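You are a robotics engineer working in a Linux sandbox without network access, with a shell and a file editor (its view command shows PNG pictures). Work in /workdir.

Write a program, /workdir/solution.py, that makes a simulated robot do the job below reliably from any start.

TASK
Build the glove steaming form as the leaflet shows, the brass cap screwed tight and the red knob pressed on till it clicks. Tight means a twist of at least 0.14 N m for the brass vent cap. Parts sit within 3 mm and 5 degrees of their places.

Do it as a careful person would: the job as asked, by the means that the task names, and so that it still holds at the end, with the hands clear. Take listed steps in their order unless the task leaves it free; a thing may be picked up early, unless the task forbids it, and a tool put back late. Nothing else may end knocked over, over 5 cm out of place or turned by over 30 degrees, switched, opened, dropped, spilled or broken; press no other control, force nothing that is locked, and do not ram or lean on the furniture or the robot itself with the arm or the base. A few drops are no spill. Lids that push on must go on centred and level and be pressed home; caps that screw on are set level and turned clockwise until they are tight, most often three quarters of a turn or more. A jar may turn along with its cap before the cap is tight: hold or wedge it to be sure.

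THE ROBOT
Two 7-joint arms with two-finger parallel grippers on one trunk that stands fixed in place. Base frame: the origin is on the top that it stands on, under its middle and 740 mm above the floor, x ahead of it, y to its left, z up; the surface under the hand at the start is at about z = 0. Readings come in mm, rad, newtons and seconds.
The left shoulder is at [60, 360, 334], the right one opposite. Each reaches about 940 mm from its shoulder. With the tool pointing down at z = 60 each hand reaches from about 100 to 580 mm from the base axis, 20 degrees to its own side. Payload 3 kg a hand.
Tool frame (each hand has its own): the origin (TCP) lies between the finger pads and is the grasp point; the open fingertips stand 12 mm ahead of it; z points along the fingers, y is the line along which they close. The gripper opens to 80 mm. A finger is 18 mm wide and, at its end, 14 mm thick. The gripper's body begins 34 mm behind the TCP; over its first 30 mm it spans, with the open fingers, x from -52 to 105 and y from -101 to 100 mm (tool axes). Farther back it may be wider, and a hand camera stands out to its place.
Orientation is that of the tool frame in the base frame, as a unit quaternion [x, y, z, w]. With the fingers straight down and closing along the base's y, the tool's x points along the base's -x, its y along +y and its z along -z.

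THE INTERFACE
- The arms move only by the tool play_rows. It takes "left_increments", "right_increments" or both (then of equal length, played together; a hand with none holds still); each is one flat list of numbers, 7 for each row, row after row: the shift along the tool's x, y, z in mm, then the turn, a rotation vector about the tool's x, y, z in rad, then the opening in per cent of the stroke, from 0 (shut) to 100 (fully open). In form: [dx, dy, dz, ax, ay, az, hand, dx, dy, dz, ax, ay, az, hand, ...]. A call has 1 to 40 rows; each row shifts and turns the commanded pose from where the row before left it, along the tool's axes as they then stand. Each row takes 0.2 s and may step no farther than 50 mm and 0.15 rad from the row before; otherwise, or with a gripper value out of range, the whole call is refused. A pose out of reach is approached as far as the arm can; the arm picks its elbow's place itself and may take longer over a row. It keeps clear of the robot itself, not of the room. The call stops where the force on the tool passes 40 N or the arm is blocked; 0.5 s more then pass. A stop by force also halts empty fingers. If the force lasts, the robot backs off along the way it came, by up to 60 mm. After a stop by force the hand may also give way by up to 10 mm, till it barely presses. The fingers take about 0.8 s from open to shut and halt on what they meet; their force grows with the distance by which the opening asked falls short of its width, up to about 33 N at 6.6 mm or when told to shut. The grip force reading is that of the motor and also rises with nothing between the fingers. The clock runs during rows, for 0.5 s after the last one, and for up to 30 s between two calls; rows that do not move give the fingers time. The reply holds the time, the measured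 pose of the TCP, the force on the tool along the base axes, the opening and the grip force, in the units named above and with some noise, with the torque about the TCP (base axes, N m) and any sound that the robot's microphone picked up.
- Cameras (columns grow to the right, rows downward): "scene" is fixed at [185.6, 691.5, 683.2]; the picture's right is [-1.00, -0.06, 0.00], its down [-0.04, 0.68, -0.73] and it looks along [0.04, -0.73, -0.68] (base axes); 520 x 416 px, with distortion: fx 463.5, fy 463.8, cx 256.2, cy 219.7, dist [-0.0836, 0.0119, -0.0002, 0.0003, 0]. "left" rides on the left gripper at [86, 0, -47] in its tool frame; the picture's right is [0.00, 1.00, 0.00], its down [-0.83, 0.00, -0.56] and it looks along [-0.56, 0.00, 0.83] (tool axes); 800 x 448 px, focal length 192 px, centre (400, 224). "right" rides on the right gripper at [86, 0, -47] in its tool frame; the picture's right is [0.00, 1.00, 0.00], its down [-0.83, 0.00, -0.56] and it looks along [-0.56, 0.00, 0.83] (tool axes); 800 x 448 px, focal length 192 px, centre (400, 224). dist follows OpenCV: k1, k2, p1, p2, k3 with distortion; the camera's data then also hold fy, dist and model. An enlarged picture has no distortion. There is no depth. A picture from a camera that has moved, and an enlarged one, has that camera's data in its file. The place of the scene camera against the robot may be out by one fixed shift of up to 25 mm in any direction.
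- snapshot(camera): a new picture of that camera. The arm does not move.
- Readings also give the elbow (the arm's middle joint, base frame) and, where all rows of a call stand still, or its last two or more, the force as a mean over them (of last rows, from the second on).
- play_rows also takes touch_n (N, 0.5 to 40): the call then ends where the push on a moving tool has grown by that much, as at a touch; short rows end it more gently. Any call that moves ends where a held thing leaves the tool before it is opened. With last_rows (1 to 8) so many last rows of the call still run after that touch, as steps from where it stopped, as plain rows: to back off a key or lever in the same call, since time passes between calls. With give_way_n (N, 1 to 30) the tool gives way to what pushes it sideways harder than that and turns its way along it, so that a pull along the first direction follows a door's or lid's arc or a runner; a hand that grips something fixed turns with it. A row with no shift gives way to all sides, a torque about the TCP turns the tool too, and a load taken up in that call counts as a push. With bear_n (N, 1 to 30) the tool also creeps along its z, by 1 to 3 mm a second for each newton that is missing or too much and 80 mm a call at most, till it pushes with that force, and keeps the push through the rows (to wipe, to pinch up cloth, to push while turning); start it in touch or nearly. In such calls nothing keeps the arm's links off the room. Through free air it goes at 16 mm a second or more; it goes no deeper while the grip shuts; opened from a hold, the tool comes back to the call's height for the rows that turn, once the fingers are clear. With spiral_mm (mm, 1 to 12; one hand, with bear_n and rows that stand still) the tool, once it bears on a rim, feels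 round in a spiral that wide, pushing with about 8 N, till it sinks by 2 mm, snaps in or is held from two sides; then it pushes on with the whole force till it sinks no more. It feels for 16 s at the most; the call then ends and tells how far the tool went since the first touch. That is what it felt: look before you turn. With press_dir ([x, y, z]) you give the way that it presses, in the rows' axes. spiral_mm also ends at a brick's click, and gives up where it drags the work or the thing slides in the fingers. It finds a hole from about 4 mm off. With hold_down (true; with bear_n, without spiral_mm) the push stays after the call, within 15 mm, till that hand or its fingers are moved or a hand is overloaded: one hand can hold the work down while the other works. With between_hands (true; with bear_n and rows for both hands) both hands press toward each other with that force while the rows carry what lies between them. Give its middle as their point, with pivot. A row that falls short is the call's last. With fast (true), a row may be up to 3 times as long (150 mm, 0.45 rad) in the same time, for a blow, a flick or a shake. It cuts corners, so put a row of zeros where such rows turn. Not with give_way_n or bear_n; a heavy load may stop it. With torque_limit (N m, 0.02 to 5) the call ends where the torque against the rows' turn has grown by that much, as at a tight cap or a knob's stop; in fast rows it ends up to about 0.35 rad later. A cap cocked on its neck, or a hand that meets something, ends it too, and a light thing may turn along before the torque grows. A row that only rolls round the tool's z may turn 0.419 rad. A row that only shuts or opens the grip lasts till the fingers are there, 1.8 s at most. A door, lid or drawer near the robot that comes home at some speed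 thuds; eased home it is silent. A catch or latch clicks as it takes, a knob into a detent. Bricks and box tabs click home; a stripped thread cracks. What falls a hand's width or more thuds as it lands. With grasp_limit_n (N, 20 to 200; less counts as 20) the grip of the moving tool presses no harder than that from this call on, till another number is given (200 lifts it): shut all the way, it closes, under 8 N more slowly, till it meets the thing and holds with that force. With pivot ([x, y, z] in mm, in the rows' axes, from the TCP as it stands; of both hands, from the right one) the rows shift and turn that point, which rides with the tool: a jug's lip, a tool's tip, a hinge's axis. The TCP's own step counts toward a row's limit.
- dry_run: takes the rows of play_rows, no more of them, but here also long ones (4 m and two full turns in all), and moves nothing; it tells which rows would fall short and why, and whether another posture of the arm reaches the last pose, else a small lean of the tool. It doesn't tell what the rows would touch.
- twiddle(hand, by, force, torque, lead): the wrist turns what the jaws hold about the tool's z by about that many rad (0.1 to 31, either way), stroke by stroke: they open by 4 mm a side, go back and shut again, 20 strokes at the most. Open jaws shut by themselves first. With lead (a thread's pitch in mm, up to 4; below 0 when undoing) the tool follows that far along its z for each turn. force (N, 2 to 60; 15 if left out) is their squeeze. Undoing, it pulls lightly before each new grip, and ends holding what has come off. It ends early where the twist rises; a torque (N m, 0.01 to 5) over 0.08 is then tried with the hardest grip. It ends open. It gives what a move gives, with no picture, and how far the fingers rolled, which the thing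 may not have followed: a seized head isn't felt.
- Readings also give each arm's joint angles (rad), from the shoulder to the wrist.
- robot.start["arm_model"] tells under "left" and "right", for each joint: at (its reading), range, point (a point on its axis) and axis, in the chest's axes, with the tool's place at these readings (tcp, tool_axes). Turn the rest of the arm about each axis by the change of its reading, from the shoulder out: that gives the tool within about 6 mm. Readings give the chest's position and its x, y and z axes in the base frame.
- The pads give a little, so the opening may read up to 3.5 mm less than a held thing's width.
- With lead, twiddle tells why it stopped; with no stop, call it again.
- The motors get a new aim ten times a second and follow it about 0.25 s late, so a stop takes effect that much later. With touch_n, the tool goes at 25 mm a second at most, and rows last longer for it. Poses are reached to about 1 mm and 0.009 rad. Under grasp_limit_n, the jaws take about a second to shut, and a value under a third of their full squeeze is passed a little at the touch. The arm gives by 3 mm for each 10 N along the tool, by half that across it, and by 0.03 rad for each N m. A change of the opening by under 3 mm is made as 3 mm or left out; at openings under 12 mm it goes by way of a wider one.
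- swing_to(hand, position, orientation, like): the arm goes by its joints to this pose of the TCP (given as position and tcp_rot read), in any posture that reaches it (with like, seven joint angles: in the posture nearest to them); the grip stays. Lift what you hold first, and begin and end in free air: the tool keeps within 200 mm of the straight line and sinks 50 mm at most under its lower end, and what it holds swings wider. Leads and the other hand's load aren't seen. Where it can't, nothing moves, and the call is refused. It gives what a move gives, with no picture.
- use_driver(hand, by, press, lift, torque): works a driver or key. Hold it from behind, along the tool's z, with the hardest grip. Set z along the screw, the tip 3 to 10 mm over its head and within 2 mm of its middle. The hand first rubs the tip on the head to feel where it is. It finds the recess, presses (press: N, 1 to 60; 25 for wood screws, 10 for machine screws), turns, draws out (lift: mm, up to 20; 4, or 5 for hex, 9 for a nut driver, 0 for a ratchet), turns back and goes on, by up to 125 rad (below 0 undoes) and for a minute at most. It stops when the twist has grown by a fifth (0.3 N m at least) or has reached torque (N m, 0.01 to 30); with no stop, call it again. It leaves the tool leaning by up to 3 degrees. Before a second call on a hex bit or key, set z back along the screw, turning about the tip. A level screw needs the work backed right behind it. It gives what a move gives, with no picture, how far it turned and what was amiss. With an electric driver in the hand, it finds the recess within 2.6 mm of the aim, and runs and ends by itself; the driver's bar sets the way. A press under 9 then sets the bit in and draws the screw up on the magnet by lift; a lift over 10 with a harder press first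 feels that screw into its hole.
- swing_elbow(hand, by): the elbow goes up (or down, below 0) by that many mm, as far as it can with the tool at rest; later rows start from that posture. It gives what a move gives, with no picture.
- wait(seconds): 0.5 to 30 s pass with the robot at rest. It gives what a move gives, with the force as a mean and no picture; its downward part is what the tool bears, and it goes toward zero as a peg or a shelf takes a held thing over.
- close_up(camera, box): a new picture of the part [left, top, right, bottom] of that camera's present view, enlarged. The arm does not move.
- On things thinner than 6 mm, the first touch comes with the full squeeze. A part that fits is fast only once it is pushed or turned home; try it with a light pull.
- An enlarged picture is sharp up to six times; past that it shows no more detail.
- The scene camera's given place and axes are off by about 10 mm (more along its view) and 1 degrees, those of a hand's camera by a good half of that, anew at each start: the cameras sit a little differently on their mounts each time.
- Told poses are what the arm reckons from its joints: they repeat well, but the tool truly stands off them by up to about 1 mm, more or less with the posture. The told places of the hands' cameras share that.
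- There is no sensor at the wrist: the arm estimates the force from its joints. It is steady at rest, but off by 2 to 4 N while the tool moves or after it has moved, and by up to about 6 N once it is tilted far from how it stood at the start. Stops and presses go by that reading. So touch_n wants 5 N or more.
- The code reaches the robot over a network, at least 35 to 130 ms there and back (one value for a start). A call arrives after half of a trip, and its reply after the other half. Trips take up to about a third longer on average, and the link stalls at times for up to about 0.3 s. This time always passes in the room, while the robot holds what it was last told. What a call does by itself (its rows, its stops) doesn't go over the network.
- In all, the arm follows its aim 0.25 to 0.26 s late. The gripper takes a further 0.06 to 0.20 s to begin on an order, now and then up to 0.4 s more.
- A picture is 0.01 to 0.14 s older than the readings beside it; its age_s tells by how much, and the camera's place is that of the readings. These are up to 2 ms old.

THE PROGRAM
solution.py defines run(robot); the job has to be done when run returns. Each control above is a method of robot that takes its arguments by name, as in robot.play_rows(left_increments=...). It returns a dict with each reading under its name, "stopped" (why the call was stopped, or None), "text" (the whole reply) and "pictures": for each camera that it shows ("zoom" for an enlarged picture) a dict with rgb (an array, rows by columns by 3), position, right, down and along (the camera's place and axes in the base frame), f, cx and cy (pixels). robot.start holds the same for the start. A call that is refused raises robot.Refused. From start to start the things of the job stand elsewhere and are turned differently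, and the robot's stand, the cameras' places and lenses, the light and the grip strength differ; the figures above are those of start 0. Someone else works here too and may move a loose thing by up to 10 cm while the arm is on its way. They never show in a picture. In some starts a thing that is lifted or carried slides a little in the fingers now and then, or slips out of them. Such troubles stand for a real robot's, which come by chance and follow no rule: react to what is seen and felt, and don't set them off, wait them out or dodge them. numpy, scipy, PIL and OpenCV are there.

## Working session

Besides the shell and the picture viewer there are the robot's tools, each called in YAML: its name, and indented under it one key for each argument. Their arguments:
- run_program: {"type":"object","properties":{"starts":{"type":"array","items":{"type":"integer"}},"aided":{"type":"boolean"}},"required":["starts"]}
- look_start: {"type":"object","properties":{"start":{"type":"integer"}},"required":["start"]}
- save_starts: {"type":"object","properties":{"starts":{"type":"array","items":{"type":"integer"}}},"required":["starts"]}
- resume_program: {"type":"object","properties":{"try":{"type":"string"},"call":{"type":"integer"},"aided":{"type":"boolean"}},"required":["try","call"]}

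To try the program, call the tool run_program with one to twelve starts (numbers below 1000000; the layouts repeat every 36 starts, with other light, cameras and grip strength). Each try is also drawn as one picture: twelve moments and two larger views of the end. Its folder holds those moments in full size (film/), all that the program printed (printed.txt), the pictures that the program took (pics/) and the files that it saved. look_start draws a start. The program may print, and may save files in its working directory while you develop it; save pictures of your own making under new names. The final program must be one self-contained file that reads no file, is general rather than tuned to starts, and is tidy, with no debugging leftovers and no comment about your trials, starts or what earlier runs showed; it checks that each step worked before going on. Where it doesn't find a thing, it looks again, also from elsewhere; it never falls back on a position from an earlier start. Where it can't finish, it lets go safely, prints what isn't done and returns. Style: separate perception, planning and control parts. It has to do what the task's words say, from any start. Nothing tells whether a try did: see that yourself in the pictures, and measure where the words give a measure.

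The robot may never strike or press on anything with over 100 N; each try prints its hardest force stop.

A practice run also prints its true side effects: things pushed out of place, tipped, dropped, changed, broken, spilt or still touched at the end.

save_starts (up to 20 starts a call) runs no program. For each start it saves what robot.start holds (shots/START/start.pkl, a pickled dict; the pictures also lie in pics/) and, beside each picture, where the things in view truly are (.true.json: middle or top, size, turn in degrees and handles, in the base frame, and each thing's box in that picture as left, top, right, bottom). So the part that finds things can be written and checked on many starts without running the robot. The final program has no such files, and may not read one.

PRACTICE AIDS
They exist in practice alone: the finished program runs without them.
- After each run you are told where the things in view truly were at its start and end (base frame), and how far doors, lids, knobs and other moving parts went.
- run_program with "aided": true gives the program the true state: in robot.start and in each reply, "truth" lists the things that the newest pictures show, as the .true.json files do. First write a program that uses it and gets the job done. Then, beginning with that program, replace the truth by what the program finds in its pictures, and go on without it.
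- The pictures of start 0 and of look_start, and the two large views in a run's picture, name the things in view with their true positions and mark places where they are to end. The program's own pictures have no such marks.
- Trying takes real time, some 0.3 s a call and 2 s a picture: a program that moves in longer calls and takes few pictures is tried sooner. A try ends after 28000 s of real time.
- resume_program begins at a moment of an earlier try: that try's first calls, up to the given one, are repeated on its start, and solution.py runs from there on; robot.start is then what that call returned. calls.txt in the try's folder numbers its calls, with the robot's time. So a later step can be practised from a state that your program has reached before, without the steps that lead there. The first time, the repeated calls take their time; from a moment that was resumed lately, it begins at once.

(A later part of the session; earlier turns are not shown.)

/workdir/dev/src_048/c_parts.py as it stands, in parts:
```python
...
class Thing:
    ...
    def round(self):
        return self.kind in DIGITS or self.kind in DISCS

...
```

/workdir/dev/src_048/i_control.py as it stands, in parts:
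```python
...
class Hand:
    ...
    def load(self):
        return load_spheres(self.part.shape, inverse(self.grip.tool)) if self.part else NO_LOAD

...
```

```bash
cd /workdir; cat src/e_world.py
```

```text
# =============================================================================
# Perception: what is where on the table
# =============================================================================

CELL, CORNER, MAP_SIZE = 2.0, np.array([-20.0, -860.0]), (340, 800)        # the map of the table, in cells along x and y
TINTS = {"cap": "brass", "knob": "red", **dict.fromkeys(DIGITS, "grey")}
HUES = {"table": (0, 0), "grey": (-0.21, 0.06), "blue": (-0.16, -0.12), "wood": (-0.15, 0.32),      # how much greener and warmer
        "red": (-0.66, 0.58), "brass": (0.16, 0.68)}                                                # than the table each tint is

# Before the table has been seen: as high as the leaflet and the parts may stand. After that: what no picture shows.
UNSEEN = solid((530, 0, 135), (420, 1500, 270)) + solid((300, 0, 55), (640, 1500, 110))
CLUTTER_HEIGHT = 45.0
FAR_SIDE = solid((660, 0, CLUTTER_HEIGHT / 2), (100, 1700, CLUTTER_HEIGHT))


class Stance:
    """A way that a kind of thing rests on the table, and how to search for it: by its outline at one height,
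    at each of some turns (degrees). The doubts are the other poses that the same outline may stand for."""

    def __init__(self, kind, height, turns=(0,), doubts=(np.eye(4),), rest=np.eye(4)):
        self.kind, self.height, self.turns, self.doubts, self.rest = kind, height, np.radians(turns), doubts, rest


EITHER_WAY = pose(rotation=turn(Z, [0, np.pi]))
STANCES = [
    Stance("base", 22, range(0, 180, 4), EITHER_WAY), Stance("rack", RACK_HEIGHT, range(0, 180, 3)),
    Stance("leaflet", 0, np.arange(-135, -44, 1.5), pose(grid(range(-42, 43, 7), [0], [0]))),
    Stance("cuff", CUFF_HEIGHT, range(0, 180, 10), EITHER_WAY), Stance("palm", PALM_HEIGHT, range(0, 180, 6), EITHER_WAY),
    Stance("cap", 15), Stance("knob", 17),
    *(Stance(kind, length - size / 2) for kind, (size, length) in DIGITS.items()),
    *(Stance(kind, size / 2, range(0, 360, 10), rest=RESTS[kind]["lying"]) for kind, (size, _) in DIGITS.items()),
]


def to_table(cells):
    return CORNER + CELL * np.asarray(cells, float)


def square(size):
    return np.ones((int(size / CELL) | 1,) * 2, np.uint8)


class Survey:
    """Pictures of the whole table, laid onto level planes to search for things of a known shape."""

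    def __init__(self, pictures):
        self.pictures, self._fields = pictures, {}
        self.soft = [cv2.GaussianBlur(picture.rgb, (0, 0), 1.2) for picture in pictures]
        self.table_hues = [self._table_hue(soft) for soft in self.soft]
        self.bare = np.max([self._from_above(picture, self._green(soft, *hue) & ~picture.blocked, 0.0)
                            for picture, soft, hue in zip(pictures, self.soft, self.table_hues)], 0)
        self.top = np.zeros_like(self.bare)
        wide = cv2.morphologyEx(self.bare, cv2.MORPH_OPEN, square(50))
        if wide.any():
            cv2.fillConvexPoly(self.top, cv2.convexHull(cv2.findNonZero(wide)), 1)

    @staticmethod
    def _hues(rgb):
        """How green, how warm and how light each pixel is."""
        return np.log(rgb + np.float32(8)) @ np.array([(-0.5, 0.5, 0), (1, 0, 0.2), (-0.5, -0.5, 0)], np.float32)

    def _table_hue(self, rgb):
        some = self._hues(rgb[::8, ::8]).reshape(-1, 3)[:, :2]
        some = some[np.abs(some[:, 1]) < 0.25]
        return np.median(some[some[:, 0] >= np.percentile(some[:, 0], 60)], 0)

    def _green(self, rgb, green, warm):
        """Which pixels have the table's colour."""
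        return np.array([np.hypot(np.minimum(row[:, 0] - green, 0), row[:, 1] - warm) < 0.45 * green for row in map(self._hues, rgb)])

    def _tints(self, rgb, table_hue):
        """For each pixel, the number of its tint."""
        hues = self._hues(rgb)[..., :2] - table_hue
        return np.argmin([np.linalg.norm(hues - hue, axis=-1) for hue in HUES.values()], 0)

    @staticmethod
    def _from_above(picture, image, height):
        """What goes with a picture's pixels, laid onto the map at a height."""
        cells = grid((100, 200), (300, 500))
        pixels = picture.project(np.c_[to_table(cells), np.full(4, height)])
        warp = cv2.getPerspectiveTransform(cells.astype(np.float32), pixels.astype(np.float32))
        return cv2.warpPerspective(image.astype(np.uint8) if image.dtype == bool else image, warp, MAP_SIZE,
                                   flags=cv2.INTER_LINEAR | cv2.WARP_INVERSE_MAP)

    def _field(self, height):
        """The edges at a height, as the pictures agree on them."""
        if height not in self._fields:
            total, views = 0.0, 0.5
            for picture, soft in zip(self.pictures, self.soft):
                seen = cv2.erode(self._from_above(picture, ~picture.blocked, height), square(14))[..., None]
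                total += seen * edge_field(self._hues(self._from_above(picture, soft, height)), 0.5, 4e-4)
                views += seen
            self._fields[height] = (total / views).astype(np.float32)
        return self._fields[height]

    def guesses(self, stance, count):
        """The poses on the table at which the outline of a stance shows best."""
        shape, eye = SHAPES[stance.kind].at(stance.rest), 1e4 * Z
        points, tangents = shape.rims(eye)
        keep = (np.abs(points[:, 2] - stance.height) < 5) & (np.abs(tangents[:, 2]) < 0.3) & shape.in_sight(points, eye)
        points, normals = points[keep], unit(np.cross(tangents[keep], Z))
        span = np.linalg.norm(points[:, :2], axis=1).max()
        coarse = int(span / 60) + 1
        cell, half = CELL * coarse, int(span / CELL / coarse) + 2
        field = cv2.GaussianBlur(self._field(stance.height), (0, 0), 0.7 * coarse)[::coarse, ::coarse]
        best, angles = np.zeros(field.shape[:2], np.float32), np.zeros(field.shape[:2])
        for angle in stance.turns:
            columns, rows = np.round((points @ turn(Z, angle).T)[:, :2] / cell).astype(int).T + half
            kernel = np.zeros((2 * half + 1, 2 * half + 1, 2), np.float32)
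            np.add.at(kernel, (rows, columns), doubled(normals @ turn(Z, angle).T))
            score = sum(cv2.filter2D(field[..., k], -1, kernel[..., k], borderType=cv2.BORDER_CONSTANT) for k in (0, 1))
            angles[score > best] = angle
            best = np.maximum(best, score)
        best *= cv2.dilate(self.top, square(max(span, 20)))[::coarse, ::coarse]
        for _ in range(count):
            spot = cv2.minMaxLoc(best)[3]
            cv2.circle(best, spot, int(0.5 * span / cell) + 2, 0, -1)
            yield pose((*to_table(np.multiply(spot, coarse)), 0), turn(Z, angles[spot[::-1]]))

    def tint(self, point):
        """The colour that a point has in most pictures."""
        tints = ["unseen"]
        for picture, soft, table_hue in zip(self.pictures, self.soft, self.table_hues):
            pixel = picture.project(point[None])
            if picture.shows(pixel)[0]:
                tints.insert(0, list(HUES)[self._tints(soft[tuple(pixel[0, ::-1].astype(int))], table_hue)])
        return max(tints, key=lambda tint: tints.count(tint) - 0.5 * (tint in ("table", "unseen")))

    def check(self, stance, guess, others, shape=None):
        """The thing that fits the pictures near a guess, and the share of its edges that shows."""
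        shape, turning = (shape or SHAPES[stance.kind]).at(stance.rest), 0.05 * (len(stance.turns) > 1)
        found = max((fit(shape, guess @ doubt, self.pictures, (4, 4, 0, 0, 0, turning), (7, 4, 2), others) for doubt in stance.doubts),
                    key=lambda found: found.share)
        thing = Thing(stance.kind, found.frame @ stance.rest)
        if thing.kind in DIGITS:
            found.share *= 0.55 + min(self.shine(thing), 0.55)
        tint = self.tint(np.r_[thing.middle[:2], stance.height + stance.rest[2, 3] * thing.upright])
        return found.share * (found.count > 15) * (tint == TINTS.get(stance.kind, tint)), thing

    def best(self, stance, shape=None):
        """The best fit of a stance anywhere; where that is poor, each picture is searched on its own around the first guess."""
        guesses = list(self.guesses(stance, 2))
        found = [self.check(stance, guess, (), shape) for guess in guesses]
        if max(share for share, _ in found) < 1.4 * CLEAR and stance.kind != "leaflet":
            nearer = [find_on_table(Thing(stance.kind, guesses[0] @ doubt), picture, (), shape)
                      for doubt in stance.doubts for picture in self.pictures]
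            found.append(self.check(stance, max(nearer, key=lambda each: each.count * each.share).frame, (), shape))
        return max(found, key=lambda pair: pair[0])

    def landmarks(self):
        """The things that are plain to find, and of which there is one only."""
        return [self.best(stance)[1] for stance in STANCES if stance.kind not in (*DIGITS, "leaflet")]

    def shine(self, digit):
        """How much brighter than its surroundings the round tip of a thumb or finger is, which tells its length."""
        size, length = DIGITS[digit.kind]
        centre, circle, gains = carry(digit.frame, (length - size / 2) * Z), turn(Z, np.arange(16) * np.pi / 8)[:, :2, 0], []
        for picture in self.pictures:
            pixels = picture.project(centre) + picture.scale(centre) * size * np.multiply.outer((0.09, 0.24, 0.68), circle)
            if picture.shows(pixels).all():
                blue = np.log(sample(picture.rgb, pixels)[..., 2] + 8.0)
                gains.append(blue[:2].mean() - np.median(blue[2]))
        return np.sum(gains) / (len(gains) + 0.2)

    def suspects(self, kind, known):
        """The places on the table or on the base's plate at which the pictures show a part's tint, and nothing known."""
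        heights, maps = range(10, 95 if kind in ("cuff", "palm") else 40, 12), []
        for height in heights:
            hits, views = 0.0, 0.5
            for picture, soft, table_hue in zip(self.pictures, self.soft, self.table_hues):
                seen = self._from_above(picture, ~picture.blocked & ~picture.cover(known), height)
                hits += seen * (self._tints(self._from_above(picture, soft, height), table_hue) == list(HUES).index(TINTS.get(kind, "grey")))
                views += seen
            maps.append(cv2.GaussianBlur((hits / views) ** 2, (0, 0), (15 if kind in ("cuff", "palm") else 7) / CELL))
        strength = np.max(maps, 0) * cv2.erode(self.top, square(70))
        for _ in range(6):
            _, peak, _, spot = cv2.minMaxLoc(strength)
            cv2.circle(strength, spot, int((15 + SHAPES[kind].height / 2) / CELL), 0, -1)
            if peak > 0.04:
                yield np.r_[to_table(spot), heights[np.argmax([each[spot[::-1]] for each in maps])]]

    def hunt(self, kind, supports, others):
        """For each suspect place, the share of a part's edges that shows where it fits best, and the part."""
        shape = SHAPES[kind]
        for spot in self.suspects(kind, others):
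            pictures = [picture for picture in self.pictures if picture.shows(picture.project(spot[None]))[0]]
            pictures.sort(key=lambda picture: angle_between(picture.eye - spot, Z) + 9 * ~shape.in_sight(spot[None], picture.eye, others)[0])
            if len(pictures) > 1:
                thing = Thing(kind, pose(spot - shape.middle))
                found = find_level(thing, pictures, supports, others)
                if found.share < 1.3 * CLEAR:
                    leaning = find_leaning(thing, pictures, supports, others)
                    found = leaning if leaning.share > found.share + 0.08 else found
                yield found.share * (found.count > 30), Thing(kind, found.frame)
                if found.share > 1.4 * CLEAR:
                    break

    def clutter(self, known):
        """Boxes around whatever else lies on the table."""
        views = sum(cv2.erode(self._from_above(picture, ~picture.cover(known) & ~picture.blocked, 0.0), square(16))
                    for picture in self.pictures)
        unknown = cv2.morphologyEx(self.top * (views > 0) * (1 - self.bare), cv2.MORPH_OPEN, square(20))
        boxes = []
        for column, row, columns, rows, _ in cv2.connectedComponentsWithStats(unknown)[2][1:]:
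            low, high = to_table((column, row)) - 4, to_table((column + columns, row + rows)) + 4
            high[0] = high[0] if high[0] < 530 else 700
            boxes += solid((*(low + high) / 2, CLUTTER_HEIGHT / 2), (*(high - low), CLUTTER_HEIGHT), 15)
        return boxes

    def spots(self):
        """Places well inside the table's edges, and in easy reach."""
        spots = grid(np.arange(200, 480, 20), np.arange(-460, 461, 20), [15])
        columns, rows = ((spots[:, :2] - CORNER) / CELL).astype(int).T
        return spots[cv2.erode(self.top, square(140))[rows, columns] > 0]


class World:
    """The loose things, the parts that sit on the base, and whatever else is in the way."""

    def __init__(self):
        self.loose, self.mounted, self.clutter, self.base, self.spots = [], [], UNSEEN, None, None
        self.fallen = set()         # the kinds of part that may rest in any way, and on the base's plate too
        self.doubted = []           # things that a close look did not bear out
        self.strange = None         # the clutter that was there before any part was touched

    def solids(self, *without):
        things = self.loose + self.mounted + ([self.base] if self.base else [])
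        return self.clutter + [part for thing in things if thing not in without for part in thing.solids]

    def riders(self, thing):
        """The parts that sit on the base, or stand in the rack."""
        if thing is self.base:
            return self.mounted
        return [part for part in self.loose if part.kind in DIGITS and distance(thing.solids, part.frame[None, :3, 3] + Z)[0] < 0
                and thing.kind == "rack"]

    @staticmethod
    def laden(thing, parts):
        """A thing with parts on it, as one shape."""
        return sum((part.shape.at(inverse(thing.frame) @ part.frame) for part in parts), thing.shape)

    def form(self, count=None):
        """The base with its parts, or with the first so many of them."""
        return self.laden(self.base, self.mounted[:count]) if self.base else SHAPES["base"]

    def move(self, thing, frame):
        """Note a thing's new pose; it takes its riders along."""
        for part in self.riders(thing):
            part.frame = frame @ inverse(thing.frame) @ part.frame
        thing.frame = frame

    def doubt(self, thing):
        """Note that a thing is not, or not quite, what and where it seemed to be."""
        self.fallen.add(thing.kind)
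        self.doubted.append(Thing(thing.kind, thing.frame))

    def update(self, views, wanted):
        """Find the base, the rack, the leaflet and the wanted parts; returns which of the first three are missing."""
        pictures = [picture for _, *pictures in views for picture in pictures]
        if len(wanted) == len(STEPS):       # only the full table has landmarks enough to check the cameras by
            adjust_cameras(Survey(pictures).landmarks(), views)
        survey, self.loose, missing = Survey(pictures), [], []
        for stance in STANCES[:3]:
            shape = self.form() if stance.kind == "base" else None
            share, thing = survey.best(stance, shape)
            if share < 0.8 * CLEAR:
                missing.append(stance.kind)
            elif shape:
                self.base = self.base or thing
                self.move(self.base, thing.frame)
            else:
                self.loose.append(thing)
        self.clutter = POLE + ARM_FEET
        self._add_parts(survey, list(wanted))
        self.clutter, self.spots = UNSEEN if "leaflet" in missing else FAR_SIDE + survey.clutter(self.solids()), survey.spots()
        if self.strange is None and not missing:
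            self.strange = self.clutter
        return missing

    def _add_parts(self, survey, wanted):
        """Take the clearest of all parts that seem to be there, as long as they are wanted and have room."""
        racks, others = [thing for thing in self.loose if thing.kind == "rack"], self.solids()
        guesses = [(stance, guess) for stance in STANCES if stance.kind in wanted for guess in survey.guesses(stance, 6)]
        guesses += [(Stance(kind, length - size / 2, rest=pose((0, 0, RACK_HEIGHT - PEG))), rack.frame @ pose((x, 0, 0)))
                    for rack in racks for x in RACK_HOLES for kind, (size, length) in DIGITS.items() if kind in wanted]
        found = [survey.check(stance, guess, others) for stance, guess in guesses
                 if self._has_room(Thing(stance.kind, guess @ stance.rest))]
        self._take([(share, thing) for share, thing in found
                    if thing.kind not in self.fallen or thing.kind in DIGITS and share > 1.4 * CLEAR], wanted, CLEAR)
        lost = self.fallen.intersection(wanted) if self.base and self.strange else ()
        for kind in lost:
            supports = self.base.solids[:1] + [part for rack in racks for part in rack.solids]
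            found += survey.hunt(kind, supports, self.solids(self.base, *racks) + self.base.solids[1:] + self.strange)
        self._take([(share, thing) for share, thing in found if thing.kind in lost], wanted, 0.8 * CLEAR)

    def _take(self, found, wanted, least):
        """Add the things that show clearly enough, the clearest first, and strike them from the wanted ones."""
        found = [(share - 0.15 * sum(apart(thing.frame, other.frame) < 12 for other in self.doubted), thing) for share, thing in found]
        for share, thing in sorted(found, key=lambda pair: -pair[0]):
            if share > least and thing.kind in wanted and (
                    self._has_room(thing) or thing.kind in self.fallen and thing.gap(self.solids()) > -4):
                wanted.remove(thing.kind)
                self.loose.append(thing)

    def _has_room(self, thing):
        """Whether a thing would stand neither in nor on another one, save in the rack."""
        core = carry(thing.frame, thing.shape.edges[::4, :3] * (0.5, 0.5, 1))
        in_rack = thing.upright and thing.frame[2, 3] > 1
        core = core[core[:, 2] > RACK_HEIGHT + 4] if in_rack else np.vstack([core, core * (1, 1, 0) + Z])
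        return distance(self.solids(), core, 5.0).min() > 0
```

```bash
cd /workdir; cat src/d_vision.py
```

```text
# =============================================================================
# Perception: pictures, and fitting shapes to them
# =============================================================================

_PITCH = turn(Y, -np.arcsin(0.5624))
MOUNT = pose((85.6, 0.0, -47.4), _PITCH @ turn(Z, np.pi / 2))      # the hand camera's told place on the tool
FOCAL, WIDTH, HEIGHT = 192.2, 800, 448
CLEAR = 0.5                 # the share of a thing's edges that has to show for it to count as seen
TONE = 100                  # one grey level, in tones: whole numbers in which the noise is about even
TONES = (np.sqrt(np.arange(256) + 8) * 16 * TONE).astype(np.uint16)
NUDGE_SIZES = np.array([0.02] * 3 + [2e-4] * 3)
NUDGES = np.array([nudge(step) for step in np.diag(NUDGE_SIZES)])


class Picture:
    """One picture of a hand camera, with the pose of the tool and of the camera."""

    def __init__(self, shot, place, mount, near=()):
        axes = Rotation.from_matrix(np.c_[shot["right"], shot["down"], shot["along"]]).as_matrix()
        self.tool = pose(place, axes @ MOUNT[:3, :3].T)
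        self.frame = self.tool @ mount
        self.focal, self.centre = shot["f"], np.array([shot["cx"], shot["cy"]]) - 0.5
        self.rgb = np.ascontiguousarray(shot["rgb"], np.uint8)
        self.size = np.array(self.rgb.shape[1::-1])
        self.tones = cv2.GaussianBlur(TONES[self.rgb], (0, 0), 0.7)
        self.slopes = (edge_field(self.tones, 1.0, 12.0 * TONE ** 2) * 1e4).astype(np.int16)
        self.blocked, self._blurred = self.cover(near), (0, None)

    @property
    def eye(self):
        return self.frame[:3, 3]

    @property
    def mount(self):
        return inverse(self.tool) @ self.frame

    def blurred(self, blur):
        """The slopes, spread by so many pixels."""
        if self._blurred[0] != blur:
            self._blurred = blur, cv2.GaussianBlur(self.slopes, (0, 0), blur)
        return self._blurred[1]

    def project(self, points):
        local = (points - self.eye) @ self.frame[:3, :3]
        return local[..., :2] / np.maximum(local[..., 2:], 1.0) * self.focal + self.centre

    def across(self, points, tangents):
        """Where edge points show, and the direction across the edge there."""
        pixels = self.project(points)
        along = unit(self.project(points + 0.2 * tangents) - pixels)
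        return pixels, along[..., ::-1] * (-1, 1)

    def shows(self, pixels, border=3):
        """Which pixels lie in the picture, and not on what is right before the lens."""
        inside = np.all((pixels > border) & (pixels < self.size - 1 - border), -1)
        inside[inside] = ~self.blocked[tuple(pixels[inside].astype(int).T[::-1])]
        return inside

    def scale(self, point):
        """Pixels for each mm at a point."""
        return self.focal / max((point - self.eye) @ self.frame[:3, 2], 1.0)

    def on_level(self, pixels, height):
        """The points at a height that show at these pixels."""
        flat = (np.asarray(pixels, float) - self.centre) / self.focal
        rays = np.concatenate([flat, np.ones_like(flat[..., :1])], -1) @ self.frame[:3, :3].T
        return self.eye + rays * (height - self.eye[2]) / np.minimum(rays[..., 2:], -1e-3)

    def cover(self, solids):
        """Which pixels show these solids."""
        mask = np.zeros(self.size[::-1], np.uint8)
        for frame, half, _, _ in solids:
            corners = carry(frame, grid(*zip(-half, half)))
            if np.all((corners - self.eye) @ self.frame[:3, 2] > 1):
                cv2.fillConvexPoly(mask, cv2.convexHull(self.project(corners).astype(np.int32)), 1)
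        return mask > 0


def edge_field(image, blur, faint):
    """For each pixel, the direction of the edge there as a doubled angle, and as long as the edge is clear."""
    field = np.zeros(image.shape[:2] + (2,), np.float32)
    for channel in cv2.split(image):
        gx, gy = (cv2.Sobel(channel, cv2.CV_32F, *order, scale=1 / 8) for order in ((1, 0), (0, 1)))
        field[..., 0] += gx * gx - gy * gy
        field[..., 1] += 2 * gx * gy
    field = cv2.GaussianBlur(field, (0, 0), blur)
    field /= cv2.magnitude(*cv2.split(field))[..., None] + np.float32(faint)
    return field


def join(first, second, axis):
    """Two pictures side by side, evened out in brightness along their seam."""
    ends = first.take([-2, -1], axis).mean(axis) + 1, second.take([0, 1], axis).mean(axis) + 1
    gain = np.sqrt(np.median(ends[1] / ends[0], axis=0))
    return np.concatenate([cv2.transform(first, np.diag(gain)), cv2.transform(second, np.diag(1 / gain))], axis)


def sample(image, pixels):
    """An image's values at sub-pixel places."""
    flat = np.ascontiguousarray(pixels, np.float32).reshape(-1, 2)
    padded = np.resize(flat, (-(-max(len(flat), 1) // 1024) * 1024, 2)).reshape(-1, 1024, 2)
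    values = cv2.remap(image, padded, None, cv2.INTER_LINEAR, borderMode=cv2.BORDER_CONSTANT)
    return values.reshape(padded.shape[0] * 1024, -1)[:len(flat)].reshape(pixels.shape[:-1] + image.shape[2:])


def visible_edges(shape, frame, picture, others=()):
    """Points and tangents of the edges that a picture should show, in the shape's frame."""
    back = inverse(frame)
    eye = carry(back, picture.eye)
    points, tangents = shape.rims(eye)
    pixels = picture.project(carry(frame, points))
    keep = np.flatnonzero(picture.shows(pixels) & (angle_between(tangents, eye - points) % np.pi > 0.1))
    keep = keep[shape.in_sight(points[keep], eye, placed(back, others))]
    keep = np.sort(keep[np.unique(pixels[keep] // 3 @ (1, 1e4), return_index=True)[1]])        # one for each few pixels
    return points[keep], tangents[keep]


def find_edges(picture, pixels, normals, reach):
    """Across each expected edge: how far off the nearest clear edge lies (pixels), and how clear it is (0 to 1)."""
    offsets = np.arange(-np.ceil(reach) - 2, np.ceil(reach) + 2.1, 0.5)
    along = normals[:, ::-1] * (1, -1)
    spots = (pixels[:, None, None] + offsets[:, None, None] * normals[:, None, None]
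             + np.arange(-2, 3)[:, None] * along[:, None, None])
    profile = sample(picture.tones, np.clip(spots, 0, picture.size - 1)).mean(2) / TONE
    slope = np.linalg.norm(profile[:, 2:] - profile[:, :-2], axis=2)
    left, middle, right = slope[:, :-2], slope[:, 1:-1], slope[:, 2:]
    clarity = middle ** 2 / (middle ** 2 + 3.0 ** 2)
    merit = ((middle >= left) & (middle > right)) * clarity * middle ** 0.3 * np.exp(-(offsets[2:-2] / reach) ** 2)
    rows, best = np.arange(len(pixels)), merit.argmax(1)
    a, b, c = left[rows, best], middle[rows, best], right[rows, best]
    found = offsets[2:-2][best] + np.clip(0.25 * (a - c) / np.minimum(a - 2 * b + c, -1e-6), -0.3, 0.3)
    field = sample(picture.slopes, pixels + found[:, None] * normals)
    aligned = np.sum(unit(field.astype(float)) * doubled(normals), 1) > 0.5
    return found, clarity[rows, best] * aligned * (merit[rows, best] > 0)


def doubled(normals):
    return np.stack([normals[..., 0] ** 2 - normals[..., 1] ** 2, 2 * normals[..., 0] * normals[..., 1]], -1)


def edge_scores(shape, frame, shifts, picture, blur, others=()):
    """How well the shape's edges lie on those of the picture, for each of many poses near a frame."""
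    points, tangents = visible_edges(shape, frame, picture, others)
    if len(points) < 8:
        return np.zeros(len(shifts))
    every = max(1, len(points) // 90)
    points, tangents = points[::every], tangents[::every]
    _, normals = picture.across(carry(frame, points), tangents @ frame[:3, :3].T)
    field = sample(picture.blurred(blur), picture.project(carry(shifts, points)))
    return np.sum(field * doubled(normals), -1).mean(1)


class Fit:
    """A pose found in pictures, and the share of the expected edges that were really there."""

    def __init__(self, frame, share=0.0, count=0):
        self.frame, self.share, self.count = frame, share, count

    @property
    def merit(self):
        """The edge points that were there, less those that were not."""
        return self.count * (2 - 1 / self.share) if self.count else -np.inf


def measure(shape, frame, picture, reach, others=()):
    """For each edge point: how it would move in the picture with a nudge of the shape and with one of the tool,
    how far off the picture's edge lies, and how clear that is."""
    points, tangents = visible_edges(shape, frame, picture, others)
    pixels, normals = picture.across(carry(frame, points), tangents @ frame[:3, :3].T)
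    moves = np.concatenate([frame @ NUDGES, picture.tool @ inverse(NUDGES) @ inverse(picture.tool) @ frame])
    rates = np.sum((picture.project(carry(moves, points)) - pixels) * normals, -1).T / np.tile(NUDGE_SIZES, 2)
    return (rates, *find_edges(picture, pixels, normals, reach))


def solve(rates, misses, weights, reach, drift, spread):
    """The step that best takes away the misses, heedless of stray ones and held back by a prior."""
    step, spread = np.zeros(len(drift)), np.maximum(spread, 1e-6)
    for width in np.geomspace(reach, max(0.6, reach / 4), 5):
        trusted = rates.T * weights / (1 + ((misses - rates @ step) / width) ** 2) ** 2
        step = np.linalg.solve(trusted @ rates + np.diag(spread ** -2.0), trusted @ misses - drift / spread ** 2)
    return step


def fit(shape, frame, pictures, spread, reach=(8, 5, 3, 2, 2), others=()):
    """Move a shape till its edges lie on those in the pictures.

    spread tells how far it may be from the first pose: three shifts and three turns in its own axes."""
    first, result = frame, Fit(frame)
    for pixels_off in reach:
        measures = [measure(shape, frame, picture, pixels_off, others) for picture in pictures]
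        rates, misses, weights = map(np.concatenate, zip(*measures))
        if len(misses) < 8:
            return Fit(frame)
        step = solve(rates[:, :6], misses, weights, pixels_off, difference(first, frame), spread)
        frame = frame @ nudge(step)
        good = (np.abs(misses - rates[:, :6] @ step) < 1.3) & (weights > 0.3)
        result = Fit(frame, good.mean(), good.sum())
    return result


def find_mount(picture, opening):
    """Where the camera really sits on the tool, from a picture of the gripper's own fingers."""
    jaws = jaw_edges(opening)
    shifts = grid(np.arange(-18, 19), np.arange(-18, 19), np.arange(-30, 31, 2.5)) @ picture.frame[:3, :3].T
    guesses = shifted(np.repeat(picture.tool[None], len(shifts), 0), shifts)
    guess = guesses[edge_scores(jaws, picture.tool, guesses, picture, 2.5).argmax()]
    return fit(jaws, guess, [picture], (9, 9, 9, 0.03, 0.03, 0.03), (6, 4, 3, 2, 2))


def search(shape, frame, axes, picture, steps, spread, others):
    """Fit a shape near a pose, starting from the best of many steps away from it.

    The steps and the spread count along the axes of a pose of their own."""
    local = shape.at(inverse(axes) @ frame)
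    guesses = axes @ pose(steps[:, :3], Rotation.from_rotvec(steps[:, 3:]).as_matrix())
    scores = edge_scores(local, axes, guesses, picture, max(2.0, 0.8 * picture.scale(axes[:3, 3])), others)
    reach = np.geomspace(max(4.0, 1.5 * picture.scale(axes[:3, 3])), 2, 4).tolist() + [2]
    found, other = (fit(local, guess, [picture], spread, reach, others) for guess in (axes, guesses[scores.argmax()]))
    if other.count > 1.15 * found.count + 2 and other.share > found.share + 0.1:
        found = other
    found.frame = found.frame @ inverse(axes) @ frame
    return found


def find_on_table(thing, picture, others, shape=None):
    """The pose of a thing that rests within a few mm of where it is thought to be."""
    turns = [0.0] if thing.round and abs(thing.frame[2, 2]) > 0.95 else np.radians(np.arange(-6, 7, 2))
    steps = grid(np.arange(-9, 9.1, 1.5), np.arange(-9, 9.1, 1.5), [0], [0], [0], turns)
    return search(shape or thing.shape, thing.frame, pose(thing.middle), picture, steps,
                  (3, 3, 0.2, 1e-4, 1e-4, 0.04 * (len(turns) > 1)), others)


def find_in_hand(thing, frame, picture, others):
    """The pose of a held part, which may have slid down between the pads or, less likely, turned or been pushed there."""
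    shape, up = CLOSE_SHAPES[thing.kind], picture.tool[2, :3]
    axes = picture.tool @ pose(rotation=turn(Y, np.arctan2(-up[0], -up[2])))
    spread, best = (0.7, 0.5, 2.0, 0.008, 0.015, 0.008), None
    steps = grid((-1.5, 0, 1.5), [0], np.arange(-3, 3.1), [0], np.radians((-3, 0, 3)), [0])
    for slide in range(0, 31, 5):
        found = search(shape, shifted(frame, slide * axes[:3, 2]), axes, picture, steps, spread, others)
        if not best or found.share > best.share + 0.08 and found.merit > best.merit:
            best = found
        if best.share > 0.87:
            return best
    steps = grid(np.arange(-6, 6.1, 1.5), [0], np.arange(-6, 6.1, 1.5), [0], np.radians(np.arange(-16, 17, 4)), [0])
    found = search(shape, best.frame, axes, picture, steps, spread, others)
    return found if found.share > best.share + 0.2 and found.merit > best.merit else best


def find_seated(thing, picture, others):
    """The pose of a part on the form, which may stand proud of its place."""
    steps = grid([0], [0], np.arange(-2, 14.1, 1.0), [0], [0], [0])
    return search(thing.shape, thing.frame, pose(thing.frame[:3, 3]), picture, steps, (0.7, 0.7, 4, 0.015, 0.015, 0.008), others)


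def fit_best(thing, guesses, pictures, spread, supports, others):
    """Fit a part from the best of some guesses (score, pose of its middle); only poses in which it is borne count."""
    best = Fit(thing.frame)
    for _, frame in sorted(guesses, key=lambda guess: -guess[0])[:12]:
        axes = pose(frame[:3, 3])
        local = inverse(axes) @ frame @ pose(-thing.shape.middle)
        found = fit(thing.shape.at(local), axes, pictures, spread, (7, 5, 3, 2, 2), supports + others)
        found.frame = found.frame @ local
        there = Thing(thing.kind, found.frame)
        if found.merit > best.merit and there.gap(supports) > -4 and there.gap(supports + others) < 4:
            best = found
    return best


def find_level(thing, pictures, supports, others):
    """The pose of a part that rests in any of its ways on the table or the plate, within about 25 mm of its place."""
    shape, guesses = thing.shape.at(pose(-thing.shape.middle)), []
    spots = thing.middle * (1, 1, 0) + grid(np.arange(-27, 28, 3), np.arange(-27, 28, 3), [0])
    spots[distance(supports, spots + 18 * Z, 5.0) < 0, 2] = PLATE_TOP
    for rest in RESTS[thing.kind].values():
        places = spots + carry(rest, thing.shape.middle)[2] * Z
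        for way in np.radians(np.arange(0, 1 if thing.round and abs(rest[2, 2]) > 0.9 else 360, 10)):
            frames = pose(places, turn(Z, way) @ rest[:3, :3])
            scores = sum(edge_scores(shape, frames[len(frames) // 2], frames, picture, 2.5) for picture in pictures)
            guesses.append((scores.max(), frames[scores.argmax()]))
    return fit_best(thing, guesses, pictures, (4, 4, 0, 0, 0, 0.1), supports, others)


def find_leaning(thing, pictures, supports, others):
    """The pose of a part that leans in any way, within about 25 mm of its place."""
    shape, spot, guesses = thing.shape.at(pose(-thing.shape.middle)), thing.middle, []
    attitudes = [turn(Z, way) @ turn(Y, lean) @ turn(Z, spin) for lean in np.linspace(0, np.pi, 9)
                 for spin in np.arange(0, 6.2, 7 if thing.round else 2 * np.pi / max(1, round(16 * np.sin(lean))))
                 for way in np.radians(np.arange(0, 360, 10 if thing.round else 15))]
    for picture in pictures[:2]:
        across = grid(np.arange(-27, 28, 3), np.arange(-27, 28, 3), [0]) @ picture.frame[:3, :3].T
        along, matches = np.outer(np.arange(-36, 37, 3), unit(picture.eye - spot)), []
        for rotation in attitudes:
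            scores = edge_scores(shape, pose(spot, rotation), pose(spot + across, rotation), picture, 2.5)
            matches.append((scores.max(), spot + across[scores.argmax()], rotation))
        for _, place, rotation in sorted(matches, key=lambda match: -match[0])[:30]:
            frames = pose(place + along, rotation)
            scores = sum(edge_scores(shape, pose(place, rotation), frames, each, 2.5) for each in pictures)
            guesses.append((scores.max(), frames[scores.argmax()]))
    return fit_best(thing, guesses, pictures, (4, 4, 4, 0.15, 0.15, 0.15), supports, others)


def adjust_cameras(things, views):
    """Correct the cameras' places, so that all pictures agree on where the things are.

    views gives for each camera its picture of the gripper's open fingers, then its pictures of the table.
    They all share the camera's error on its mount; each of the latter has a small one of its own."""
    unknowns, spread, measures = things + sum(views, []), [(9, 9, 0, 0, 0, 0.1)] * len(things), []
    for close, *pictures in views:
        spread += [(2, 2, 2, 0.02, 0.02, 0.02)] + [(0.1, 0.1, 0.1, 2e-4, 2e-4, 2e-4)] * len(pictures)
        for thing, picture in [(None, close)] + [(thing, picture) for thing in things for picture in pictures]:
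            found = find_on_table(thing, picture, ()) if thing else Fit(close.tool, 1.0)
            rates, misses, weights = measure(thing.shape if thing else jaw_edges(80.0), found.frame, picture, 2)
            whole = np.zeros((len(misses), len(unknowns), 6))
            whole[:, unknowns.index(close)] = whole[:, unknowns.index(picture)] = rates[:, 6:]
            if thing:
                whole[:, unknowns.index(thing)] = rates[:, :6]
                misses -= rates[:, :6] @ difference(found.frame, thing.frame)
            measures.append((whole.reshape(-1, 6 * len(unknowns)), misses, weights * (found.share > 1.2 * CLEAR)))
    steps = solve(*map(np.concatenate, zip(*measures)), 8, np.zeros(6 * len(unknowns)), np.ravel(spread)).reshape(-1, 6)
    for close, *pictures in views:
        for picture in [close] + pictures:
            step = steps[unknowns.index(close)] + (picture is not close) * steps[unknowns.index(picture)]
            picture.frame = picture.tool @ nudge(step) @ picture.mount
```

```bash
cd /workdir; grep -h "  OFF " runs/04[1-9]*/log.txt runs/033*/log.txt | cut -c1-170 | head -60; cat src/a_geometry.py | sed -n 1,92p
```

```text
  OFF r [ 1.39 -1.35  0.48  2.54 -0.95  2.51 -2.26] [ 1.67 -1.2   0.41  2.48 -0.91  2.73 -2.01]
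  OFF r [ 0.68  0.09 -0.48  2.95 -0.28  1.06 -0.09] [ 0.32  0.06 -0.18  2.93 -0.29  1.07 -0.07]
  OFF r [-0.25  0.09  0.17  2.93  0.16  1.08  0.04] [-1.78  0.87  1.25  2.88 -0.74  1.35  0.8 ]
  OFF l [ 0.66  1.12  0.8   1.32  0.04  1.42 -2.12] [ 0.53  1.23  1.03  1.33 -0.23  1.45 -1.91]
  OFF l [ 0.66  1.12  0.8   1.32  0.04  1.42 -2.12] [ 0.53  1.23  1.03  1.33 -0.23  1.45 -1.91]
  OFF l [ 0.66  1.12  0.8   1.32  0.04  1.42 -2.12] [ 0.53  1.23  1.03  1.33 -0.23  1.45 -1.91]
  OFF l [ 0.66  1.12  0.8   1.32  0.04  1.42 -2.12] [ 0.53  1.23  1.03  1.33 -0.23  1.45 -1.91]
  OFF l [ 0.66  1.12  0.8   1.32  0.04  1.42 -2.12] [ 0.53  1.23  1.03  1.33 -0.23  1.45 -1.91]
  OFF l [ 0.66  1.12  0.8   1.32  0.04  1.42 -2.12] [ 0.53  1.23  1.03  1.33 -0.23  1.45 -1.91]
  OFF l [ 0.66  1.12  0.8   1.32  0.04  1.42 -2.12] [ 0.53  1.23  1.03  1.33 -0.23  1.45 -1.91]
  OFF l [ 0.66  1.12  0.8   1.32  0.04  1.42 -2.12] [ 0.53  1.23  1.03  1.33 -0.23  1.45 -1.91]
  OFF l [ 0.66  1.12  0.8   1.32  0.04  1.42 -2.12] [ 0.53  1.23  1.03  1.33 -0.23  1.45 -1.91]
  OFF l [ 0.66  1.12  0.8   1.32  0.04  1.42 -2.12] [ 0.53  1.23  1.03  1.33 -0.23  1.45 -1.91]
  OFF l [ 0.66  1.12  0.8   1.32  0.04  1.42 -2.12] [ 0.53  1.23  1.03  1.33 -0.23  1.45 -1.91]
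  OFF l [ 0.66  1.12  0.8   1.32  0.04  1.42 -2.12] [ 0.53  1.23  1.03  1.33 -0.23  1.45 -1.91]
  OFF l [ 0.66  1.12  0.8   1.32  0.04  1.42 -2.12] [ 0.53  1.23  1.03  1.33 -0.23  1.45 -1.91]
  OFF l [ 0.66  1.12  0.8   1.32  0.04  1.42 -2.12] [ 0.53  1.23  1.03  1.33 -0.23  1.45 -1.91]
  OFF l [ 0.66  1.12  0.8   1.32  0.04  1.43 -2.12] [ 0.53  1.23  1.03  1.33 -0.23  1.45 -1.91]
  OFF l [ 0.66  1.12  0.8   1.32  0.04  1.43 -2.12] [ 0.53  1.23  1.03  1.33 -0.23  1.45 -1.91]
  OFF l [ 0.66  1.12  0.8   1.32  0.04  1.42 -2.12] [ 0.53  1.23  1.03  1.33 -0.23  1.45 -1.91]
  OFF l [ 0.66  1.12  0.8   1.32  0.04  1.42 -2.12] [ 0.53  1.23  1.03  1.33 -0.23  1.45 -1.91]
  OFF l [ 0.66  1.12  0.8   1.32  0.04  1.42 -2.12] [ 0.53  1.23  1.03  1.33 -0.23  1.45 -1.91]
  OFF l [ 0.66  1.12  0.8   1.32  0.04  1.42 -2.12] [ 0.53  1.23  1.03  1.33 -0.23  1.45 -1.91]
  OFF l [ 0.66  1.12  0.8   1.32  0.04  1.42 -2.12] [ 0.53  1.23  1.03  1.33 -0.23  1.45 -1.91]
  OFF l [ 0.66  1.12  0.8   1.32  0.04  1.42 -2.12] [ 0.53  1.23  1.03  1.33 -0.23  1.45 -1.91]
  OFF l [ 0.66  1.12  0.8   1.32  0.04  1.42 -2.12] [ 0.53  1.23  1.03  1.33 -0.23  1.45 -1.91]
  OFF l [ 0.66  1.12  0.8   1.32  0.04  1.42 -2.12] [ 0.53  1.23  1.03  1.33 -0.23  1.45 -1.91]
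  OFF l [ 0.66  1.12  0.8   1.32  0.04  1.42 -2.12] [ 0.53  1.23  1.03  1.33 -0.23  1.45 -1.91]
  OFF l [ 0.66  1.12  0.8   1.32  0.04  1.42 -2.12] [ 0.53  1.23  1.03  1.33 -0.23  1.45 -1.91]
  OFF l [ 0.66  1.12  0.8   1.32  0.04  1.42 -2.12] [ 0.53  1.23  1.03  1.33 -0.23  1.45 -1.91]
  OFF l [ 0.66  1.12  0.8   1.32  0.04  1.42 -2.12] [ 0.53  1.23  1.03  1.33 -0.23  1.45 -1.91]
  OFF l [ 0.66  1.12  0.8   1.32  0.04  1.42 -2.12] [ 0.53  1.23  1.03  1.33 -0.23  1.45 -1.91]
  OFF l [ 0.66  1.12  0.8   1.32  0.04  1.42 -2.12] [ 0.53  1.23  1.03  1.33 -0.23  1.45 -1.91]
  OFF l [ 0.66  1.12  0.8   1.32  0.04  1.42 -2.12] [ 0.53  1.23  1.03  1.33 -0.23  1.45 -1.91]
  OFF l [ 0.66  1.12  0.8   1.32  0.04  1.42 -2.12] [ 0.53  1.23  1.03  1.33 -0.23  1.45 -1.91]
  OFF l [ 0.66  1.12  0.8   1.32  0.04  1.42 -2.12] [ 0.53  1.23  1.03  1.33 -0.23  1.45 -1.91]
  OFF l [ 0.66  1.12  0.8   1.32  0.04  1.42 -2.12] [ 0.53  1.23  1.03  1.33 -0.23  1.45 -1.91]
  OFF l [ 0.66  1.12  0.8   1.32  0.04  1.42 -2.12] [ 0.53  1.23  1.03  1.33 -0.23  1.45 -1.91]
  OFF l [ 0.66  1.12  0.8   1.32  0.04  1.42 -2.12] [ 0.53  1.23  1.03  1.33 -0.23  1.45 -1.91]
  OFF l [ 0.66  1.12  0.8   1.32  0.04  1.42 -2.12] [ 0.53  1.23  1.03  1.33 -0.23  1.45 -1.91]
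  OFF l [ 0.66  1.12  0.8   1.32  0.04  1.42 -2.12] [ 0.53  1.23  1.03  1.33 -0.23  1.45 -1.91]
  OFF l [ 0.66  1.12  0.8   1.32  0.04  1.42 -2.12] [ 0.53  1.23  1.03  1.33 -0.23  1.45 -1.91]
  OFF l [ 0.66  1.12  0.8   1.32  0.04  1.42 -2.12] [ 0.53  1.23  1.03  1.33 -0.23  1.45 -1.91]
  OFF l [ 0.66  1.12  0.8   1.32  0.04  1.42 -2.12] [ 0.53  1.23  1.03  1.33 -0.23  1.45 -1.91]
  OFF l [ 0.66  1.12  0.8   1.32  0.04  1.42 -2.12] [ 0.53  1.23  1.03  1.33 -0.23  1.45 -1.91]
  OFF l [ 0.66  1.12  0.8   1.32  0.04  1.42 -2.12] [ 0.53  1.23  1.03  1.33 -0.23  1.45 -1.91]
  OFF l [ 0.66  1.12  0.8   1.32  0.04  1.42 -2.12] [ 0.53  1.23  1.03  1.33 -0.23  1.45 -1.91]
  OFF l [ 0.66  1.12  0.8   1.32  0.04  1.42 -2.12] [ 0.53  1.23  1.03  1.33 -0.23  1.45 -1.91]
  OFF l [ 0.66  1.12  0.8   1.32  0.04  1.43 -2.12] [ 0.53  1.23  1.03  1.33 -0.23  1.45 -1.91]
  OFF l [ 0.66  1.12  0.8   1.32  0.04  1.43 -2.12] [ 0.53  1.23  1.03  1.33 -0.23  1.45 -1.91]
  OFF l [ 0.66  1.12  0.8   1.32  0.04  1.42 -2.12] [ 0.53  1.23  1.03  1.33 -0.23  1.45 -1.91]
  OFF l [ 0.66  1.12  0.8   1.32  0.04  1.42 -2.12] [ 0.53  1.23  1.03  1.33 -0.23  1.45 -1.91]
  OFF l [ 0.66  1.12  0.8   1.32  0.04  1.42 -2.12] [ 0.53  1.23  1.03  1.33 -0.23  1.45 -1.91]
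  OFF l [ 0.66  1.12  0.8   1.32  0.04  1.42 -2.12] [ 0.53  1.23  1.03  1.33 -0.23  1.45 -1.91]
  OFF l [ 0.66  1.12  0.8   1.32  0.04  1.42 -2.12] [ 0.53  1.23  1.03  1.33 -0.23  1.45 -1.91]
  OFF l [ 0.66  1.12  0.8   1.32  0.04  1.42 -2.12] [ 0.53  1.23  1.03  1.33 -0.23  1.45 -1.91]
  OFF l [ 0.66  1.12  0.8   1.32  0.04  1.42 -2.12] [ 0.53  1.23  1.03  1.33 -0.23  1.45 -1.91]
  OFF l [ 0.66  1.12  0.8   1.32  0.04  1.42 -2.12] [ 0.53  1.23  1.03  1.33 -0.23  1.45 -1.91]
  OFF l [ 0.66  1.12  0.8   1.32  0.04  1.42 -2.12] [ 0.53  1.23  1.03  1.33 -0.23  1.45 -1.91]
  OFF l [ 0.66  1.12  0.8   1.32  0.04  1.42 -2.12] [ 0.53  1.23  1.03  1.33 -0.23  1.45 -1.91]
from functools import partial

import cv2
import numpy as np
from scipy.sparse.csgraph import dijkstra
from scipy.spatial.transform import Rotation

# =============================================================================
# Geometry (mm and rad; a pose is a 4 x 4 matrix)
# =============================================================================

X, Y, Z = np.eye(3)
DOWN = np.diag([-1.0, 1.0, -1.0])       # fingers down, camera looking along the base's x
HANDS = ("left", "right")


def unit(v):
    v = np.asarray(v, float)
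    return v / np.maximum(np.linalg.norm(v, axis=-1, keepdims=True), 1e-12)


def turn(axis, angle):
    """Rotation matrices about one axis, for one angle or an array of them."""
    k = np.cross(np.eye(3), axis)
    angle = np.asarray(angle, float)[..., None, None]
    return np.eye(3) + np.sin(angle) * k + (1 - np.cos(angle)) * (k @ k)


def pose(place=(0, 0, 0), rotation=np.eye(3)):
    place, rotation = np.asarray(place, float), np.asarray(rotation, float)
    out = np.zeros(np.broadcast_shapes(place.shape[:-1], rotation.shape[:-2]) + (4, 4))
    out[..., :3, :3], out[..., :3, 3], out[..., 3, 3] = rotation, place, 1.0
    return out


def inverse(frame):
    back = np.swapaxes(frame[..., :3, :3], -1, -2)
    return pose(-(back @ frame[..., :3, 3:])[..., 0], back)


def carry(frame, points):
    """Points given in a frame (or a stack of frames), in that frame's parent."""
    points = np.asarray(points, float)
    if points.ndim == 1:
        return frame[..., :3, :3] @ points + frame[..., :3, 3]
    return points @ np.swapaxes(frame[..., :3, :3], -1, -2) + frame[..., None, :3, 3]


def shifted(frame, by):
    out = np.array(frame)
    out[..., :3, 3] += by
    return out


def nudge(step):
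    """The pose for a shift and a rotation vector."""
    return pose(step[:3], Rotation.from_rotvec(step[3:]).as_matrix())


def difference(frame, other):
    """Shift and rotation vector from one pose to another, in the first one's axes."""
    rel = inverse(frame) @ other
    return np.r_[rel[:3, 3], Rotation.from_matrix(rel[:3, :3]).as_rotvec()]


def apart(frame, other):
    """How far two poses differ: mm, with a degree counted as one mm."""
    step = difference(frame, other)
    return np.linalg.norm(step[:3]) + np.degrees(np.linalg.norm(step[3:]))


def between(first, last, shares):
    step = difference(first, last)
    return np.array([first @ nudge(step * share) for share in shares])


def angle_between(a, b):
    return np.arccos(np.clip(np.sum(unit(a) * unit(b), -1), -1, 1))


def wrap(angle):
    return (angle + np.pi) % (2 * np.pi) - np.pi


def heading(frame):
    return np.arctan2(frame[..., 1, 0], frame[..., 0, 0])


def grid(*axes):
    """Every combination of the values, one row for each."""
    return np.stack(np.meshgrid(*axes, indexing="ij"), -1).reshape(-1, len(axes)).astype(float)
```

```bash
cd /workdir; python - <<'E'
import glob,re,numpy as np
seen={}
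for f in glob.glob('runs/0[2-4]*/log.txt'):
    for l in open(f):
        if '  OFF ' in l:
            m=re.findall(r'\[([^\]]*)\]',l)
            try: a,b=[np.array(x.split(),float) for x in m[:2]]
            except: continue
            if len(a)!=7 or len(b)!=7: continue
            k=tuple(a.round(1));seen.setdefault(k,(f.split('/')[1],l.split()[1],a,b))
np.set_printoptions(precision=2,suppress=True,linewidth=200)
for r,h,a,b in sorted(seen.values(),key=lambda v:-np.abs(v[2]-v[3]).max())[:16]: print(r,h,a,b,np.abs(a-b).max().round(2))
print(len(seen))
E
python - <<'E'
import pickle,numpy as np
s=pickle.load(open('/workdir/shots/0/start.pkl','rb'))
print(np.round(s['arm_model']['left']['range'],2).tolist())
E
```

```text
049_start165 l [-1.64  1.04  2.12  2.35 -2.78  0.59 -0.9 ] [ 1.35 -0.85 -0.94  2.33 -2.85  0.52 -0.63] 3.06
044_start51 r [-0.25  0.09  0.17  2.93  0.16  1.08  0.04] [-1.78  0.87  1.25  2.88 -0.74  1.35  0.8 ] 1.53
049_start167 r [-0.8   1.04  2.25  2.65 -0.09  2.15  0.79] [0.07 0.27 1.41 2.65 0.01 2.16 0.2 ] 0.87
047_start161 l [ 0.55  1.26  1.02  1.32 -0.19  1.44 -1.99] [ 0.43  1.2   1.03  1.58 -0.14  1.01 -1.83] 0.43
044_start51 r [ 0.68  0.09 -0.48  2.95 -0.28  1.06 -0.09] [ 0.32  0.06 -0.18  2.93 -0.29  1.07 -0.07] 0.36
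049_start167 r [ 0.11 -0.01  0.06  2.52 -1.18  0.26 -2.07] [ 0.47 -0.01 -0.3   2.52 -1.18  0.26 -2.07] 0.36
044_start87 l [ 0.58  1.3   0.97  1.42 -0.07  0.68  1.57] [0.66 1.18 0.81 1.41 0.29 0.72 1.31] 0.36
047_start159 r [ 0.68  0.09 -0.49  2.95 -0.28  1.05 -0.09] [ 0.34  0.06 -0.2   2.93 -0.28  1.07 -0.07] 0.34
033_start58 l [ 0.54 -0.    0.35  1.82  2.24 -0.46  2.  ] [ 0.24  0.    0.65  1.81  2.26 -0.47  1.98] 0.3
042_start53 r [ 1.39 -1.35  0.48  2.54 -0.95  2.51 -2.26] [ 1.67 -1.2   0.41  2.48 -0.91  2.73 -2.01] 0.28
044_start53 l [ 0.66  1.12  0.8   1.32  0.04  1.42 -2.12] [ 0.53  1.23  1.03  1.33 -0.23  1.45 -1.91] 0.27
049_start167 r [ 0.97  0.08 -0.09  2.94  0.34  1.08  0.04] [0.7  0.05 0.13 2.92 0.31 1.1  0.03] 0.27
047_start151 r [ 0.6   0.    0.37  2.32  0.03  0.81 -2.02] [ 0.33  0.    0.63  2.32  0.03  0.81 -2.02] 0.27
049_start168 l [ 0.91 -0.02 -0.07  2.4  -0.    0.77 -0.72] [ 0.66 -0.03  0.18  2.4   0.01  0.77 -0.73] 0.25
14
[[-2.86, 2.86], [-1.73, 1.73], [-2.86, 2.86], [0.1, 3.04], [-2.86, 2.86], [-0.58, 3.12], [-3.65, 2.08]]
```

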